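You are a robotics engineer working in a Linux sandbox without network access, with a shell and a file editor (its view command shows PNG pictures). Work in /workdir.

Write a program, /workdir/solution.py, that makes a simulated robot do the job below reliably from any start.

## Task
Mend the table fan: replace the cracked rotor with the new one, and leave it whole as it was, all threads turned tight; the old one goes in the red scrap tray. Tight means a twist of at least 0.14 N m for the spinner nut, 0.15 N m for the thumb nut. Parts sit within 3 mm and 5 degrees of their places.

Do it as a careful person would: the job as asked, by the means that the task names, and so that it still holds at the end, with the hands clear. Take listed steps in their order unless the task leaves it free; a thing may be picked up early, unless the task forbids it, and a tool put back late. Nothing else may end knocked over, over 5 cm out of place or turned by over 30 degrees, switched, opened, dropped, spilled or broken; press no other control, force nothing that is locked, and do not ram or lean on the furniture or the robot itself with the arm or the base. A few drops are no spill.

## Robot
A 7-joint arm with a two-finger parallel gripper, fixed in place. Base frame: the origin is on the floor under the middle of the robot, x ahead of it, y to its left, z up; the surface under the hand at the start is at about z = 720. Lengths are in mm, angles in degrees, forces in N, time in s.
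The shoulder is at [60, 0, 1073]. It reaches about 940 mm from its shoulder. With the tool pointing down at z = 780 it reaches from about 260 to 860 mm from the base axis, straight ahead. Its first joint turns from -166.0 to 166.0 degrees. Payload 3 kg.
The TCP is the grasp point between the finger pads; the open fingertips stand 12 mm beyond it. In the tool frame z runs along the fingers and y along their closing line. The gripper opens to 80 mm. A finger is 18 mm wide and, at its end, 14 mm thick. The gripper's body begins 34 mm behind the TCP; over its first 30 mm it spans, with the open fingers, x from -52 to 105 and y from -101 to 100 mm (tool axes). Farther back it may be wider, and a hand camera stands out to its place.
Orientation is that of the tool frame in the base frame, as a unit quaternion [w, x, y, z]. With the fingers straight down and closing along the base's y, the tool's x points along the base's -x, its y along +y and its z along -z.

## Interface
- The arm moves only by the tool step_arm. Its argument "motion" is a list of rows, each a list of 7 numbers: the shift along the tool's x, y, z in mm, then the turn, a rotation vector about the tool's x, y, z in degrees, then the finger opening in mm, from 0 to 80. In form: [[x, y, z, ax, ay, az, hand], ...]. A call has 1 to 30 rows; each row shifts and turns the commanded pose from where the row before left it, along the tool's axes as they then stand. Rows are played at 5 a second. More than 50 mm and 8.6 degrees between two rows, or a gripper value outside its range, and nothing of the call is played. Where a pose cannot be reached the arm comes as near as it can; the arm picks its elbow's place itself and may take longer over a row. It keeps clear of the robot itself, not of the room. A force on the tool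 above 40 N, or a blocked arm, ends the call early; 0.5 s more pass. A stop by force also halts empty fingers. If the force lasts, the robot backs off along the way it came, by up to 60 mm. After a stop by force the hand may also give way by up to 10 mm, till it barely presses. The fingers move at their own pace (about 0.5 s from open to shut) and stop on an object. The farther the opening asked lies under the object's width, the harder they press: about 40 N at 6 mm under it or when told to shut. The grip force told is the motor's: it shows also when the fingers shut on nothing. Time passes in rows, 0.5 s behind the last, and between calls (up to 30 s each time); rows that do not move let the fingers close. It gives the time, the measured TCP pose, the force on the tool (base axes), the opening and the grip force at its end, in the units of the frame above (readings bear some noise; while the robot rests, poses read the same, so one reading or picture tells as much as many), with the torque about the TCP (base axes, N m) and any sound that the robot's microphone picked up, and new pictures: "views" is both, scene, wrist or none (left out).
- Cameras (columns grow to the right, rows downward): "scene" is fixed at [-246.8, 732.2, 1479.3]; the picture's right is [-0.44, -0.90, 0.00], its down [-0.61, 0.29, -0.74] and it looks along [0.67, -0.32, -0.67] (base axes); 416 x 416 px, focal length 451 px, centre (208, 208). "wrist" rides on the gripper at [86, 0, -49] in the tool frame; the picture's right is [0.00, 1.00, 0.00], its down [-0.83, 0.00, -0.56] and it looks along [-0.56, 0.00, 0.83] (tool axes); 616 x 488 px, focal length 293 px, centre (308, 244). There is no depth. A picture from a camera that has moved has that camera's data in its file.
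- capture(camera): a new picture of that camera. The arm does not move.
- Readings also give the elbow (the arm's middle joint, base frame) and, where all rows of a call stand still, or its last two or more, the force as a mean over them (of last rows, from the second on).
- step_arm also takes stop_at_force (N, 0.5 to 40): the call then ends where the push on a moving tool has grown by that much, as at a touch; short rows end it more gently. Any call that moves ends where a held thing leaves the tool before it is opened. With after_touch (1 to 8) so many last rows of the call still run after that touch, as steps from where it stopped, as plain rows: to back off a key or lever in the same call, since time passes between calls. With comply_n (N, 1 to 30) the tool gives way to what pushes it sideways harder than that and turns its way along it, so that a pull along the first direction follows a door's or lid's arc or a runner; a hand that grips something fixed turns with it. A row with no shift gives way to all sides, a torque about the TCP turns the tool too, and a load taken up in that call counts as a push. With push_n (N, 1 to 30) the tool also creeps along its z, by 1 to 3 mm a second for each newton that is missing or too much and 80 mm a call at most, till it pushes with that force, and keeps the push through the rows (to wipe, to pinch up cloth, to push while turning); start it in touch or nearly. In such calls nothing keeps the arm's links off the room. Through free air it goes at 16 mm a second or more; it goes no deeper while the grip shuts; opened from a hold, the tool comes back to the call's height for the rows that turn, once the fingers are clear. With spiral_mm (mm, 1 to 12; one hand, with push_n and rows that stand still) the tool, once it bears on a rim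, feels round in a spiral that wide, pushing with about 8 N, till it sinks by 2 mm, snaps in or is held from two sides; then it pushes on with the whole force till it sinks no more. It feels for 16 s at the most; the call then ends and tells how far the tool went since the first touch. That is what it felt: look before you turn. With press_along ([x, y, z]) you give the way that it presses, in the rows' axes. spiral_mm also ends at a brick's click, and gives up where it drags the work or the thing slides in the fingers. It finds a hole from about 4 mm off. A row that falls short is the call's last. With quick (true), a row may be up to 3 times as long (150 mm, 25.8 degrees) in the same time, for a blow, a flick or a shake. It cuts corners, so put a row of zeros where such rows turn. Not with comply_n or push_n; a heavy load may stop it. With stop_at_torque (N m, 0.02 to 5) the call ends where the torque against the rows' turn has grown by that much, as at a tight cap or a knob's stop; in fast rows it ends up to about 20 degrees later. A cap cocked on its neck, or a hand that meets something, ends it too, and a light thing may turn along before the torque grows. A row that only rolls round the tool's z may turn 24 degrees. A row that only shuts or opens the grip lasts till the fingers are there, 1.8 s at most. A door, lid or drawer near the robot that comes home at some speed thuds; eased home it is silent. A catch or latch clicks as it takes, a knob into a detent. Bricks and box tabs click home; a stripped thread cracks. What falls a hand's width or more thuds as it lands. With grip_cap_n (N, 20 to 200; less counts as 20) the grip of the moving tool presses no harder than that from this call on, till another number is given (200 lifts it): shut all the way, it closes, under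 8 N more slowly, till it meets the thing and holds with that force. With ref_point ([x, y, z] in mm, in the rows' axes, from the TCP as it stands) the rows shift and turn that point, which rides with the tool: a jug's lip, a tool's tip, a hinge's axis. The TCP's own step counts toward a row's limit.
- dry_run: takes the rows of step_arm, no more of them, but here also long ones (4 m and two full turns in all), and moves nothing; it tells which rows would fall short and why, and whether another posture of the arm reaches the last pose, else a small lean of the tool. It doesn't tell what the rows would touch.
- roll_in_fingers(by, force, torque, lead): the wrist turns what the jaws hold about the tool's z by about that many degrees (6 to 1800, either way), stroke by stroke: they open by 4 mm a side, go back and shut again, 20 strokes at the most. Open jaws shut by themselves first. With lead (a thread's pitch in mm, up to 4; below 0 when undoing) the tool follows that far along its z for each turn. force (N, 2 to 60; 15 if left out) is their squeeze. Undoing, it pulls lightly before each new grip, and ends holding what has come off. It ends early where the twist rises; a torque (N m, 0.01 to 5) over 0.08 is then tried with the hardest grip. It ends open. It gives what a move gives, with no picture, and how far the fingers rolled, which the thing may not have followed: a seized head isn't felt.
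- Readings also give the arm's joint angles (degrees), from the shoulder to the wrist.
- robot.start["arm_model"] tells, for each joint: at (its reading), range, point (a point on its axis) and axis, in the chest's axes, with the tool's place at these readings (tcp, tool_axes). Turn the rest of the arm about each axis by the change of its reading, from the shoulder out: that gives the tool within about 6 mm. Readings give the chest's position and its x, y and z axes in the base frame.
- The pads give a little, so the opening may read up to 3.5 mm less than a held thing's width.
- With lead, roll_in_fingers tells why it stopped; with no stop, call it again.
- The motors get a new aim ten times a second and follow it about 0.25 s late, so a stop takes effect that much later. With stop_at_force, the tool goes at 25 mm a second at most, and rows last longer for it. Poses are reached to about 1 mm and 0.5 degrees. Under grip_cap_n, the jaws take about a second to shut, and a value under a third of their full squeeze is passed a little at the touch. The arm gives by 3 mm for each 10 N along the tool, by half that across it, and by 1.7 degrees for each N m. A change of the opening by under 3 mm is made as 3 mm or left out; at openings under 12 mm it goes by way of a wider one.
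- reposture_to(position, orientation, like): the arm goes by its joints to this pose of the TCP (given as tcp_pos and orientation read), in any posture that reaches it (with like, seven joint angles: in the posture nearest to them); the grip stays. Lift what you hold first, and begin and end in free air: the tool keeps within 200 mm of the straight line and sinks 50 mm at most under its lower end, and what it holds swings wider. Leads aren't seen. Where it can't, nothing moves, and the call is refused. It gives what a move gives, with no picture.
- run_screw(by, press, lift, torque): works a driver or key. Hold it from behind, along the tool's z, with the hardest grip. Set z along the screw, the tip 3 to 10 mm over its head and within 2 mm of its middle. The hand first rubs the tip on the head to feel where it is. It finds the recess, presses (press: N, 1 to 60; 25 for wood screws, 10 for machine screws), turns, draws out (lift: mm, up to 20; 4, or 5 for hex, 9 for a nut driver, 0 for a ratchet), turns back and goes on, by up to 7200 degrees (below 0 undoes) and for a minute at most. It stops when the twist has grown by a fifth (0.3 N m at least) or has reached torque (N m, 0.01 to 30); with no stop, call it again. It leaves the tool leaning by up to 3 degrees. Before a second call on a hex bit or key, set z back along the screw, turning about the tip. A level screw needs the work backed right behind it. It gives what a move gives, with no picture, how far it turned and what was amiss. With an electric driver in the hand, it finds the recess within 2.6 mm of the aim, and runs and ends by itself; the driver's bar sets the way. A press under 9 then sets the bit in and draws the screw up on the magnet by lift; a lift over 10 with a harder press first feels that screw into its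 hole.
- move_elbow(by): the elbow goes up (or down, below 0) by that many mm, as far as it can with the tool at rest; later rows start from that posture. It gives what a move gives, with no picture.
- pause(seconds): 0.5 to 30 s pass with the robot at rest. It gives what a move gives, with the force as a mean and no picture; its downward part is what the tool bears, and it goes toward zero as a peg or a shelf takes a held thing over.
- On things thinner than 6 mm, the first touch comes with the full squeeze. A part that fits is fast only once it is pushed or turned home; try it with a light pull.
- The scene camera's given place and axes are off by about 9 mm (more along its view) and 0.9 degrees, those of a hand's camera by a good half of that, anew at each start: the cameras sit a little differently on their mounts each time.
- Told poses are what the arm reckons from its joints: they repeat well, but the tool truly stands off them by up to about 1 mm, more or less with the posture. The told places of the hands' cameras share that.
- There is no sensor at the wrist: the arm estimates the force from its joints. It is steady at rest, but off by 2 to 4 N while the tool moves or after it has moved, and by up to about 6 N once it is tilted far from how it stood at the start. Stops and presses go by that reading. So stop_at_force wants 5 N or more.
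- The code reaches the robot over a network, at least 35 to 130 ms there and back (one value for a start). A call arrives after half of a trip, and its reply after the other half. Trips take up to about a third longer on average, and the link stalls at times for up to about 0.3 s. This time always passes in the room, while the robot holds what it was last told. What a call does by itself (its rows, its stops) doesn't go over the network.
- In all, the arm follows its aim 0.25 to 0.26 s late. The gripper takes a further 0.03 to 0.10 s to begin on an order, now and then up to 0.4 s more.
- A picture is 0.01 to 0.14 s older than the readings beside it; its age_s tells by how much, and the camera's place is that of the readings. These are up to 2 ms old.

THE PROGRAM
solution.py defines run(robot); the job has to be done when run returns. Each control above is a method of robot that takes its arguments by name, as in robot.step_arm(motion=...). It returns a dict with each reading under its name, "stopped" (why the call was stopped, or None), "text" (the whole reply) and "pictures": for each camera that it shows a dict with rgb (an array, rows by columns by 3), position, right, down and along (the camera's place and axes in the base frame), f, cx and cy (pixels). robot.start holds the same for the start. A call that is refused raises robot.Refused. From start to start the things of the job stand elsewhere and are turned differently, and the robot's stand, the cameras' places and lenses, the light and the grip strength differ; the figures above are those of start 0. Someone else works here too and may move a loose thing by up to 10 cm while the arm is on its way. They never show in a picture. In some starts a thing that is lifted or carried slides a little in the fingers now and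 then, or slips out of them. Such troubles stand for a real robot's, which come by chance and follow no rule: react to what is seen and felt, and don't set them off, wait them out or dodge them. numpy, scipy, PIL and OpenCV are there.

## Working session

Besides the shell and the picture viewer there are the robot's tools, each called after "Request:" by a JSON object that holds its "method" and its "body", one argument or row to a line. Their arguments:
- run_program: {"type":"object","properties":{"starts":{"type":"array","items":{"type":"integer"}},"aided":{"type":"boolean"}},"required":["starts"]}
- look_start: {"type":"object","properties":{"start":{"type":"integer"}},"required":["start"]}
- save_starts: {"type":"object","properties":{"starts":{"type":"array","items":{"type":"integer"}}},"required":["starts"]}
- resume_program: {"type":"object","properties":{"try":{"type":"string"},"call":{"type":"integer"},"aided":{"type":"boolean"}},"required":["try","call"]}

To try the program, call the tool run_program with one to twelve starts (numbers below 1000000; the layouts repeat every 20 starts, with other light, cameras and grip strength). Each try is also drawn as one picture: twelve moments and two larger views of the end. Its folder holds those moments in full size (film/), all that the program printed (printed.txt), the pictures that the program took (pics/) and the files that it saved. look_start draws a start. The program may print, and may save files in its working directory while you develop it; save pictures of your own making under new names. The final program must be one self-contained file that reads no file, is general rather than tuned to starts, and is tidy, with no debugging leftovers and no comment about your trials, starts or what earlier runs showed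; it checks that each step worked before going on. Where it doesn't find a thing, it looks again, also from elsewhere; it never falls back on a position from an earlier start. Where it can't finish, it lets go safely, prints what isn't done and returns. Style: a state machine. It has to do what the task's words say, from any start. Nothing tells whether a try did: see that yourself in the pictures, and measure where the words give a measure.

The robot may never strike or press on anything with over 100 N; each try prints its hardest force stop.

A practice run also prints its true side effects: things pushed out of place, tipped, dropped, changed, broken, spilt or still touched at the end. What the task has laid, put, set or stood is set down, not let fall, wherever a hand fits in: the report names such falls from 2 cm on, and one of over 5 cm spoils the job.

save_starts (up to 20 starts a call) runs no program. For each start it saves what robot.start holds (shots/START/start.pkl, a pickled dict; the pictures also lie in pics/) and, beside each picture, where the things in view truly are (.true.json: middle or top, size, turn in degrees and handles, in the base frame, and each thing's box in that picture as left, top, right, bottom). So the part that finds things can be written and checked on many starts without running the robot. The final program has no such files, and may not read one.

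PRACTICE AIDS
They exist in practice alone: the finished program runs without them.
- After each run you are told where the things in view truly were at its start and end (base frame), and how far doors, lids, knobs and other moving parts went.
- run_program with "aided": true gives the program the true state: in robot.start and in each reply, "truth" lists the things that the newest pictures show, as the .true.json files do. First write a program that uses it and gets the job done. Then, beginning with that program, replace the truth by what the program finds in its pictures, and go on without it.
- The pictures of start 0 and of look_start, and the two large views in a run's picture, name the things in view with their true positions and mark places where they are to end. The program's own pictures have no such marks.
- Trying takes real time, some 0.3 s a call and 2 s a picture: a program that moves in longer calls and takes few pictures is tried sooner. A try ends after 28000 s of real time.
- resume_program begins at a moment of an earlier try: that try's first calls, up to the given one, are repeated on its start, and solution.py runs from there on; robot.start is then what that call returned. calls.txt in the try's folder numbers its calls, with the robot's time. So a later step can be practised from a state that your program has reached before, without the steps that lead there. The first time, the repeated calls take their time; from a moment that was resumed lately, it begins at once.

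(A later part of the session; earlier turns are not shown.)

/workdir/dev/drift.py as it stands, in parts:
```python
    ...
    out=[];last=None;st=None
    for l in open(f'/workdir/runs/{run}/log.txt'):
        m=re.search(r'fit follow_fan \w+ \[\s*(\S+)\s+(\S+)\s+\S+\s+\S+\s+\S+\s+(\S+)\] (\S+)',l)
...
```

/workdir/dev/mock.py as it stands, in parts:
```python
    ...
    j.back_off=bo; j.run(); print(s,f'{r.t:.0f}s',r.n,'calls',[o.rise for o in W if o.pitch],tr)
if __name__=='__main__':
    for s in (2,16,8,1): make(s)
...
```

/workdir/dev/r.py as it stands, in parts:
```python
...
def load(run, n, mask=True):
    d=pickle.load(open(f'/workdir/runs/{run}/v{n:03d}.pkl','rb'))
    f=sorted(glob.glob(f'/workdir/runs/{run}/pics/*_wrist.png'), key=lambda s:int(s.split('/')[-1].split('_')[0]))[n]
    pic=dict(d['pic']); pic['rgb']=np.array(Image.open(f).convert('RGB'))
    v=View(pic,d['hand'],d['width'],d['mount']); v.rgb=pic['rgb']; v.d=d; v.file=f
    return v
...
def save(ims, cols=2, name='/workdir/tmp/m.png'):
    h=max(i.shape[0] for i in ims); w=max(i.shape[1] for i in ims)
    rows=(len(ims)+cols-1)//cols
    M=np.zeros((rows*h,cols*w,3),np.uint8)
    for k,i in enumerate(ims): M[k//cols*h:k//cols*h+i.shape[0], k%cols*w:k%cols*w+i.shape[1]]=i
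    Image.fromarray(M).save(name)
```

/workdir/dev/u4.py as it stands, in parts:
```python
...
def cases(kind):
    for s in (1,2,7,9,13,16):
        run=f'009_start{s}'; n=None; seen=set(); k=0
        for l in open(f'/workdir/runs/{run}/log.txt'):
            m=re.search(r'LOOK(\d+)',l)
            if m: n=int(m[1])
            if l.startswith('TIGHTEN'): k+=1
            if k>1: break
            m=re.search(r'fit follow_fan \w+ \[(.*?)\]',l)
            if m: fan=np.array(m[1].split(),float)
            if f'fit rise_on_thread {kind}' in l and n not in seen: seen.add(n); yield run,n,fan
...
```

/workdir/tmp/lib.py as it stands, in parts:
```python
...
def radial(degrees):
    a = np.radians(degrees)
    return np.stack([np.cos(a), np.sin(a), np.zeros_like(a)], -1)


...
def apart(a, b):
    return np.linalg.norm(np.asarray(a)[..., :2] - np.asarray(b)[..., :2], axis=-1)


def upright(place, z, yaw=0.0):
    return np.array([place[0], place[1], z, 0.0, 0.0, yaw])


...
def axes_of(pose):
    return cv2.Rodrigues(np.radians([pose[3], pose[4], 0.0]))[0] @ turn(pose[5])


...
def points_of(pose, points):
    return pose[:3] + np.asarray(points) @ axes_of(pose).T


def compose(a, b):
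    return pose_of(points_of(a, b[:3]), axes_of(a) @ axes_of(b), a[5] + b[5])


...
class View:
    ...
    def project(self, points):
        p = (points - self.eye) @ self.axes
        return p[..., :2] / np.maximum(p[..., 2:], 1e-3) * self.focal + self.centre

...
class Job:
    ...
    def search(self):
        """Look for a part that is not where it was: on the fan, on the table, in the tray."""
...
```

View /workdir/tmp/m.png

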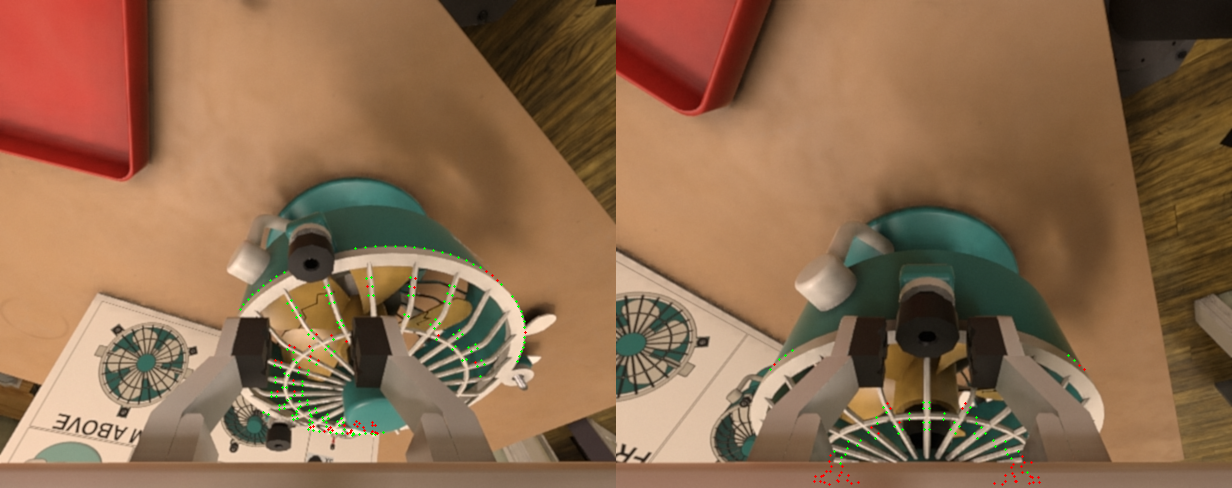

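```bash
cd /workdir && cat > dev/u6.py <<'EOF'
from r import *
for s in (0,3,4,5,6,8,10,11,15,16,18,19):
    v=load(f'010_start{s}',3)
    col=v.image[440:488,295:320].mean(1).mean(-1)
    back=axes_of(v.hand).T
    eye=back@(v.eye-v.hand[:3])
    def xat(row):
        d=back@(v.axes@np.array([0,(row-v.centre[1])/v.focal,1])); return (eye+d*(34-eye[2])/d[2])[0]
    g=abs(np.diff(col)); k=g.argmax()
    print(s,'f',v.focal,'eye',eye,'edge row',440+k+.5,'g %.0f'%g[k],'x@34 %.1f'%xat(440+k+.5),'x at last row %.1f'%xat(487))
EOF
cd dev && python3 u6.py; cd ..; awk '/^PUT_ON.*thumb/{c++} c>=2' runs/010_start10/log.txt | grep -v "fit look" | cut -c1-150 | sed 's/      fit //' | head -64
```

```text
0 f 292.6 eye [-85.7  -0.4  40.4] edge row 477.5 g 18 x@34 -65.9 x at last row -64.5
3 f 292.6 eye [-86.4   0.3  48.4] edge row 440.5 g 3 x@34 -50.6 x at last row -36.4
4 f 292.6 eye [-85.8   0.5  51.1] edge row 458.5 g 10 x@34 -37.9 x at last row -26.9
5 f 292.6 eye [-86.1  -0.3  48.4] edge row 442.5 g 6 x@34 -49.4 x at last row -35.5
6 f 292.6 eye [-86.1  -0.2  48.8] edge row 442.5 g 3 x@34 -48.8 x at last row -34.8
8 f 292.6 eye [-86.1  -0.2  49.7] edge row 446.5 g 7 x@34 -45.2 x at last row -31.4
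10 f 292.6 eye [-86.3  -0.5  49.9] edge row 463.5 g 25 x@34 -39.9 x at last row -31.2
11 f 292.6 eye [-86.0   0.3  44.0] edge row 444.5 g 20 x@34 -60.3 x at last row -51.1
15 f 292.6 eye [-85.9  -0.3  51.1] edge row 484.5 g 7 x@34 -26.9 x at last row -25.7
16 f 292.6 eye [-85.8   0.4  52.6] edge row 450.5 g 17 x@34 -36.7 x at last row -22.0
18 f 292.6 eye [-86.5  -0.4  47.9] edge row 461.5 g 20 x@34 -46.4 x at last row -38.1
19 f 292.6 eye [-85.6  -0.2  49.0] edge row 442.5 g 14 x@34 -47.5 x at last row -33.2
PUT_ON #472 rt4231 thumb nut HAND > FAN
  #473 980s 7r [405.8 296.2 929.5   0.1  -0.2 154.1] F [ 1.2 -1.5 -0.2] Tz0.02 w21.3 ff36.2 T(404 297 b913 y-57 t0) 
  #474 981s LOOK169 [405.7 296.1 929.5  -0.1  -0.2 154.0] F [ 1.2 -1.5 -0.2] Tz0.02 w21.3 ff35.5 T(404 297 b913 y-57 t0) 
follow_fan grille [375.0 406.5 855.2   0.0  -0.0  46.1] 0.78
  #475 984s 8rf [406.9 296.9 889.5  -0.2   0.2 154.0] F [ 0.5 -0.2  0.8] Tz0.12 w21.3 ff35.6 T(405 298 b873 y-57 t0) 
  #476 984s LOOK170 [406.9 297.0 889.6  -0.2   0.2 154.0] F [ 0.4 -0.3  1.0] Tz0.12 w21.3 ff35.8 T(405 298 b873 y-57 t0) 
follow_fan grille [374.8 406.5 855.3   0.0   0.0  45.8] 0.74
  #477 985s 1rf [407.2 296.7 889.6   0.2  -0.1 154.0] F [ 0.2 -0.4  0.7] Tz0.13 w21.3 ff36.1 T(406 297 b873 y-57 t0) 
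  #478 986s LOOK171 [407.1 296.7 889.5   0.2  -0.1 154.0] F [ 0.5 -0.8  0.4] Tz0.15 w21.3 ff36.0 T(406 297 b873 y-57 t0) 
follow_fan grille [375.0 406.6 855.3   0.1   0.0  45.9] 0.72
  #479 988s 8rf [407.1 296.3 882.9   0.2  -0.1 154.0] F [-0.5  1.8  0.1] Tz0.04 w23.1 ff36.3 T(408 297 b864 y-28 t22) STOP stopped in row 8: the force
  #480 989s LOOK172 [407.1 296.3 882.9   0.2  -0.1 154.0] F [-0.3  2.0 -0.5] Tz0.04 w23.1 ff36.4 T(408 297 b864 y-28 t22) 
  #481 991s 3rf [407.1 296.3 883.0   0.3  -0.1 154.0] F [ 0.3  1.0 -1.1] Tz0.04 w23.1 ff36.3 T(408 297 b864 y-28 t22) STOP stopped in row 3: the force
  #482 992s LOOK173 [407.2 296.3 882.9   0.3  -0.1 154.0] F [ 0.2  1.0 -1.2] Tz0.04 w23.1 ff36.5 T(408 297 b864 y-28 t22) 
  #483 998s 2rn/m [405.8 293.9 879.7   0.3  -0.7 153.5] F [-1.3  0.9  1.2] Tz0.07 w23.1 ff35.9 T(407 294 b863 y-26 t14) STOP stopped in row 2: it sank
  #484 999s LOOK174 [405.8 293.8 879.8   0.3  -0.6 153.5] F [-1.5  1.1  1.0] Tz0.07 w23.1 ff35.9 T(407 294 b863 y-26 t14) 
  #485 1000s 2rf [405.8 293.9 879.7   0.3  -0.7 153.5] F [-1.8 -0.3  4.5] Tz0.08 w23.1 ff35.9 T(407 294 b863 y-26 t14) 
  #486 1001s LOOK175 [405.8 294.0 879.6   0.4  -0.4 153.5] F [-2.6  1.8  4.6] Tz0.07 w23.1 ff36.2 T(407 294 b862 y-26 t14) 
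SCREW_ON #486 rt4355 thumb nut HAND > FAN
  #487 1011s 30rt [406.5 293.2 875.7   0.1  -0.6 153.7] F [ 0.7  0.0 -1.1] Tz-0.03 w29.0 ff0.0 T(404 294 b864 y59 t0) 
  #488 1012s LOOK176 [406.5 293.2 875.7   0.1  -0.6 153.7] F [ 1.0 -0.6 -0.2] Tz-0.05 w29.0 ff0.1 T(404 294 b864 y59 t0) 
follow_fan grille [375.5 404.1 855.4   0.0  -0.0  46.3] 0.65
rise_on_thread nut [ 0.0  0.6 -0.2  0.0  0.0  0.0] 0.29
rise_on_thread nut [ 0.0 -0.3  3.6  0.0  0.0  0.0] 0.15
rise_on_thread nut [-0.0  1.2  7.2  0.0  0.0  0.0] 0.28
  #489 1013s LOOK177 [406.5 293.2 875.7   0.1  -0.6 153.7] F [ 1.1 -0.6 -0.2] Tz-0.04 w29.0 ff0.1 T(404 294 b864 y59 t0) 
follow_fan grille [375.5 404.0 855.4   0.0  -0.0  46.3] 0.68
rise_on_thread nut [ 0.0  0.9 -0.3  0.0  0.0  0.0] 0.34
rise_on_thread nut [ 0.0 -0.4  3.6  0.0  0.0  0.0] 0.16
rise_on_thread nut [0.0 1.2 7.3 0.0 0.0 0.0] 0.24
!! screw_on: Trouble the thumb nut is not seen on its thread
BACK_OFF #489 rt4410 thumb nut UNKNOWN > FAN
  #490 1014s 1r [406.5 293.2 875.7   0.1  -0.6 153.7] F [ 1.2 -0.6 -0.1] Tz-0.05 w29.0 ff0.1 T(404 294 b864 y59 t0) 
  #491 1015s 5rf [406.3 293.1 901.6   0.1  -0.6 153.7] F [ 1.5  0.7 -0.6] Tz0.03 w29.0 ff0.1 T(404 294 b864 y59 t0) 
  #492 1016s 1r [406.6 292.9 923.7   0.1  -0.6 153.7] F [ 0.4 -0.5 -0.4] Tz0.02 w29.0 ff0.0 T(404 294 b864 y59 t0) 
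CHOOSE #492 rt4417 thumb nut UNKNOWN > FAN
SEARCH #492 rt4417 thumb nut UNKNOWN > FAN
  #493 1018s 6r [407.4 294.9 924.0   0.1  -0.1 105.8] F [ 1.6 -0.5  0.2] Tz0.26 w60.2 ff0.0 T(404 294 b864 y59 t0) 
  #494 1019s LOOK178 [407.4 295.0 924.0   0.0  -0.2 106.1] F [ 1.6 -0.4  0.1] Tz0.26 w60.2 ff0.1 T(404 294 b864 y59 t0) 
locate_on_fan nut [406.7 294.5 860.0   0.0   0.0 286.3] 0.21
locate_on_fan nut [406.7 294.4 864.3   0.0   0.0 286.3] 0.22
locate_on_fan nut [406.7 294.4 865.5   0.0   0.0 286.3] 0.19
  #495 1021s 9r [384.3 274.6 924.5   0.0   0.0  40.3] F [-0.3  1.5 -0.9] Tz0.06 w60.2 ff0.0 T(404 294 b864 y59 t0) 
  #496 1022s LOOK179 [384.3 274.9 924.4   0.0   0.0  40.6] F [-0.2  0.7 -0.9] Tz0.06 w60.2 ff0.0 T(404 294 b864 y59 t0) 
      find dark []
  #497 1024s 3r [307.0 369.6 924.1  -0.1  -0.1  55.9] F [1.7 1.5 0.0] Tz0.02 w60.2 ff0.2 T(266 434 b859 y-60 t0) 
  #498 1025s LOOK180 [306.8 369.6 924.0  -0.1  -0.1  55.9] F [2.1 0.7 1.1] Tz0.03 w60.2 ff0.0 T(266 434 b859 y-60 t0) 
      find dark []
  #499 1029s 6r [464.1 184.0 923.1   0.2   0.0  24.5] F [ 0.1  0.6 -2.1] Tz-0.02 w60.2 ff0.0 T(404 294 b864 y59 t0) 
  #500 1030s LOOK181 [464.4 182.7 923.0   0.2   0.2  24.4] F [ 0.5 -0.8 -2.6] Tz-0.04 w60.2 ff0.1 T(404 294 b864 y59 t0) 
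      find dark []
  #501 1032s 4r [319.3 219.2 924.4   0.0  -0.1  40.2] F [ 0.0  1.9 -0.6] Tz0.07 w60.2 ff0.0 T(404 294 b864 y59 t0) 
  #502 1033s LOOK182 [319.9 219.0 924.5   0.1   0.1  40.2] F [0.7 1.5 0.5] Tz0.08 w60.2 ff0.1 T(404 294 b864 y59 t0) 
      find dark []
  #503 1036s 5r [483.9 360.7 924.3  -0.1   0.1  40.2] F [ 1.4  0.8 -0.3] Tz0.06 w60.2 ff0.0 T(404 294 b864 y59 t0) 
  #504 1036s LOOK183 [484.0 360.4 924.0  -0.1  -0.0  40.2] F [-0.4  0.8 -1.1] Tz0.04 w60.2 ff0.0 T(404 294 b864 y59 t0) 
      find dark []
  #505 1040s 7r [227.9 463.9 923.5   0.0  -0.4  70.0] F [-0.5  3.6 -1.1] Tz0.02 w60.2 ff0.0 T(266 434 b859 y-60 t0) 
  #506 1040s LOOK184 [228.7 463.8 923.5  -0.1  -0.3  70.0] F [-0.4  3.5 -1.1] Tz0.02 w60.2 ff0.0 T(266 434 b859 y-60 t0) 
      find dark [(array([299.9, 639.8, 720.0,  -0.0,  -0.0,   0.0]), 1.0), (array([299.9, 639.7, 720.1,  -0.0,  -0.0,   0.0]), 1.0), (array([388.5, 45
CHOOSE #506 rt4475 thumb nut TABLE > FAN
PICK_UP #506 rt4475 thumb nut TABLE > FAN
  #507 1043s 5r [388.4 458.8 922.7  -0.1   0.4 106.1] F [-0.7  0.1  0.1] Tz-0.03 w39.2 ff0.0 T(266 434 b859 y-60 t0) 
  #508 1043s LOOK185 [387.9 458.7 922.7  -0.0   0.3 105.8] F [-0.5  0.9  0.0] Tz0.04 w39.2 ff0.0 T(266 434 b859 y-60 t0) 
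```

```bash
cd /workdir && cat > dev/u6.py <<'EOF'
from r import *
for s in (0,3,4,5,6,8,10,11,15,16,18,19):
    v=load(f'010_start{s}',8)
    col=v.image[440:488,295:320].mean(1).mean(-1)
    back=axes_of(v.hand).T
    eye=back@(v.eye-v.hand[:3])
    def xat(row):
        d=back@(v.axes@np.array([0,(row-v.centre[1])/v.focal,1])); return (eye+d*(34-eye[2])/d[2])[0]
    g=abs(np.diff(col)); k=g.argmax()
    print(s,'eye',eye,'edge row',440+k+.5,'g %.0f'%g[k],'x@34 %.1f'%xat(440+k+.5),'x at last row %.1f'%xat(487))
ims=[]
for n in (169,171,172,176,178):
    v=load('010_start10',n)
    ims.append(cv2.resize(v.rgb[200:420,200:420],None,fx=2,fy=2,interpolation=cv2.INTER_CUBIC))
ims.append(cv2.resize(load('010_start10',178).rgb,None,fx=.7,fy=.7))
save(ims,3)
EOF
cd dev && python3 u6.py
```

```text
0 eye [-84.4   4.6  39.7] edge row 477.5 g 78 x@34 -66.7 x at last row -65.4
3 eye [-78.3   3.9  44.9] edge row 476.5 g 1 x@34 -43.5 x at last row -40.7
4 eye [-84.3   2.7  52.1] edge row 465.5 g 96 x@34 -30.8 x at last row -21.7
5 eye [-88.1  -3.0  49.8] edge row 446.5 g 1 x@34 -47.4 x at last row -33.8
6 eye [-89.9   2.3  50.1] edge row 440.5 g 3 x@34 -50.7 x at last row -35.5
8 eye [-92.7  -4.2  50.5] edge row 459.5 g 54 x@34 -46.1 x at last row -35.7
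10 eye [-85.4  -3.7  49.9] edge row 452.5 g 84 x@34 -42.5 x at last row -30.3
11 eye [-85.0  -3.1  44.0] edge row 482.5 g 2 x@34 -51.3 x at last row -50.1
15 eye [-83.6  -3.2  51.7] edge row 440.5 g 49 x@34 -39.8 x at last row -22.5
16 eye [-86.0  -1.0  54.0] edge row 471.5 g 101 x@34 -25.1 x at last row -17.7
18 eye [-85.0  -0.7  57.9] edge row 462.5 g 9 x@34 -15.5 x at last row -1.8
19 eye [-82.0  -3.3  43.9] edge row 475.5 g 1 x@34 -50.3 x at last row -47.5
```

View /workdir/tmp/m.png

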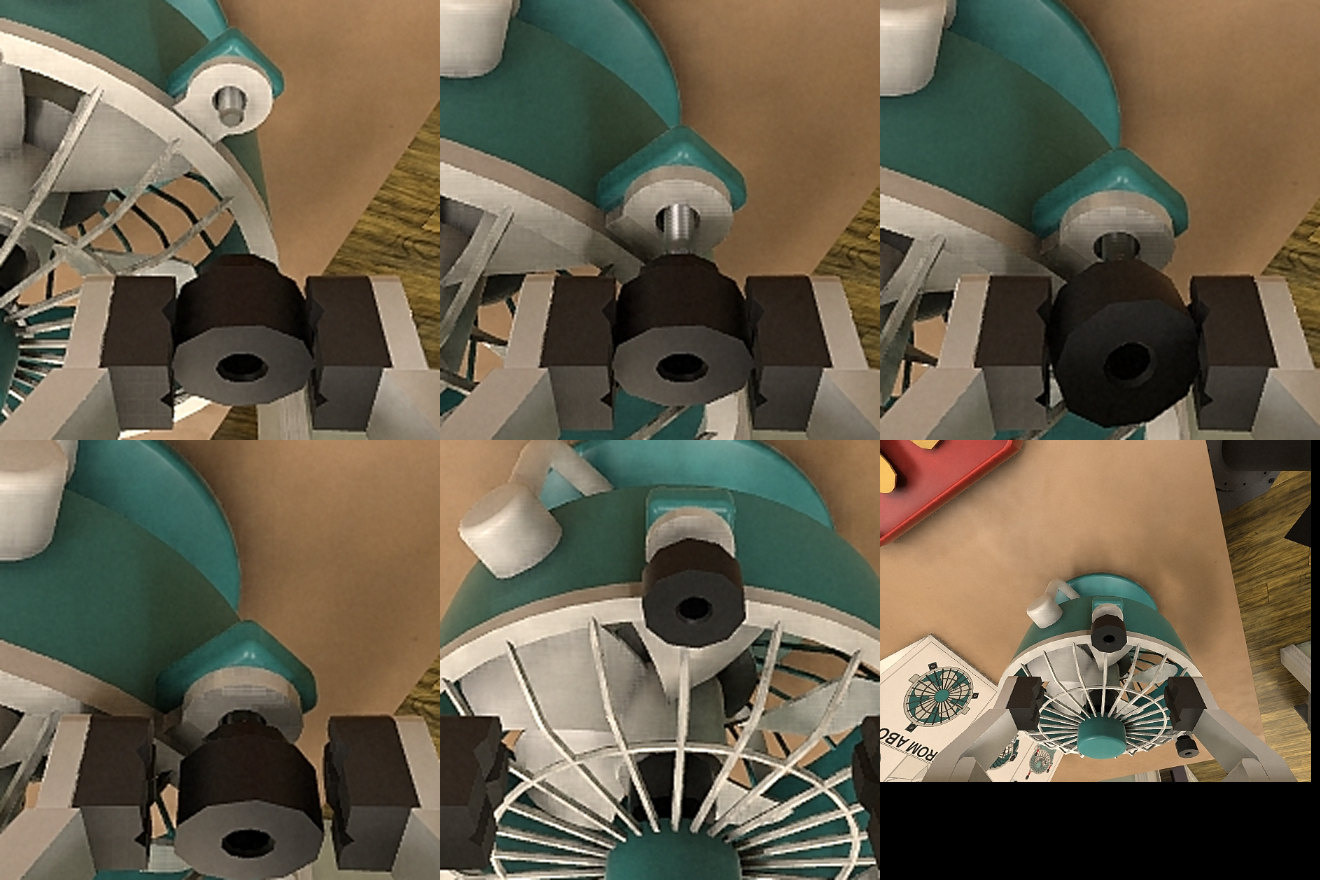

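```bash
cd /workdir && cat > dev/u7.py <<'EOF'
from r import *
import re
def puts(prefix,starts):
    for s in starts:
        run=f'{prefix}_start{s}'; on=False; out=[]
        for l in open(f'/workdir/runs/{run}/log.txt'):
            if re.match(r'[A-Z_]+ #',l):
                if on and out: yield run,out
                on=bool(re.match(r'PUT_ON.*thumb',l)); out=[]
            m=re.search(r'LOOK(\d+)',l)
            if m: n=int(m[1])
            m=re.search(r'fit follow_fan \w+ \[(.*?)\]',l)
            if m and on: out.append((n,np.array(m[1].split(),float)))
def seat_of(v,f): return min([compose(f,upright(114*radial(a),4.3,a)) for a in (0.,120.,240.)],key=lambda p:apart(p,v.hand))
if __name__=='__main__':
    ims=[]
    for run,out in puts('010',(0,3,4,5,6,10,15,16,19)):
        n,f=out[0]; v=load(run,n); seat=seat_of(v,f)
        c=v.project(points_of(seat,[0,0,4])).round().astype(int)
        ims.append(cv2.resize(v.rgb[c[1]-24:c[1]+24,c[0]-24:c[0]+24],None,fx=3,fy=3,interpolation=cv2.INTER_CUBIC))
    for run,out in puts('010',(0,3,4,5,6,10,15,16,19)):
        n,f=out[-1]; v=load(run,n); seat=seat_of(v,f)
        c=v.project(points_of(seat,[0,0,2])).round().astype(int)
        ims.append(cv2.resize(v.rgb[c[1]-36:c[1]+36,c[0]-36:c[0]+36],None,fx=2,fy=2,interpolation=cv2.INTER_CUBIC))
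    ims.insert(26,ims[0]*0)
    save(ims,9)
EOF
cd dev && python3 u7.py; cd ..; for s in 0 3 4 5 6 10 15 16 19; do echo -n "$s: "; awk '/^TIGHTEN/{printf " | %s ", substr($4,1,2); on=1; next} /^[A-Z_]+ #/{on=0} on&&/= wrench/{printf "%s", $3} on&&/= rise/{printf "(%s) ", $3} END{print ""}' runs/010_start$s/log.txt | sed 's/0\./\./g'; done
```

```text
0:  | sp -.10(.15) .30(.13) .30(.10) .30(.07)  | th .30(.55) .30(.59) .30(.56)  | th .30(.74) .30(.77) .30(.78)  | th .30(.15) .30(.15) .30(.08) 
3:  | sp -.18(.23) .30(.16) .30(.21) .30(.15)  | th .30(.33) .30(.31) .30(.34)  | th .30(.86) .30(.62) .30(.82)  | th .30(.48) .30(.51) .30(.49) 
4:  | sp .30(-.16) .30(-.11) .30(-.15)  | th -.36(-.18) .30(-.12) .30(-.10) .30(-.13)  | th -.37(-.38) .30(-.31) .30(-.05) .30(-.06)  | th -.03(.29) .01(.25) .14(.02) -.07(-.07) .30(-.10) .30(-.03) .30(-.03) 
5:  | sp .30(.12) .30(-.01) .30(.08)  | th .00(-.08) -.34(-.12) .30(-.09) .30(-.06) .30(-.08)  | th .30(-.24) .30(-.22) .30(-.23)  | th .30(.10) .02(-.01) .02(-.15) .01(-.23) .30(-.30) .30(-.26) 
6:  | sp .30(.01) .30(-.00) .30(-.02)  | th .03(.01) .02(-.14) .30(-.20) .30(-.17)  | th .02(-.04) -.03(-.07) .30(-.11) .30(-.12)  | th .00(.16) -.08(.07) .30(-.03) -.30(-.09) .30(-.13) .30(-.14) .30(-.14) 
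10:  | sp -.08(-.01) .30(-.06) .30(-.09) .30(-.09)  | th .01(.44) .01(.34) .02(.25) -.13(.15) .30(.15) .30(.16) .30(.13) 
15:  | sp -.01(.67) -.04(.58) .00(.31) -.13(.35) .30(.27) .30(.17) .30(-.09)  | th .30(-.47) .30(-.49) .30(-.51)  | th .02(.01) .30(.09) .30(-.03)  | th .30(.23) .30(.26) .30(.28) 
16:  | sp .30(.00) .30(-.02) .30(-.02)  | th .30(.46) .30(.49) -.36(.45) .30(.47) .30(.45) .30(.47)  | th .02(1.03) .03(.86) -.03(.74) .30(.68) .30(.90)  | th .30(.14) .30(.12) .30(.13) 
19:  | sp .30(.06) .30(.00) .30(-.02)  | th .30(.42) .30(.43) .30(.42)  | th .07(.86) -.01(.74) .04(.62) -.28(.61) .30(.61) .30(.62) .30(.57)  | th .30(.26) .30(.24) .30(.22) 
```

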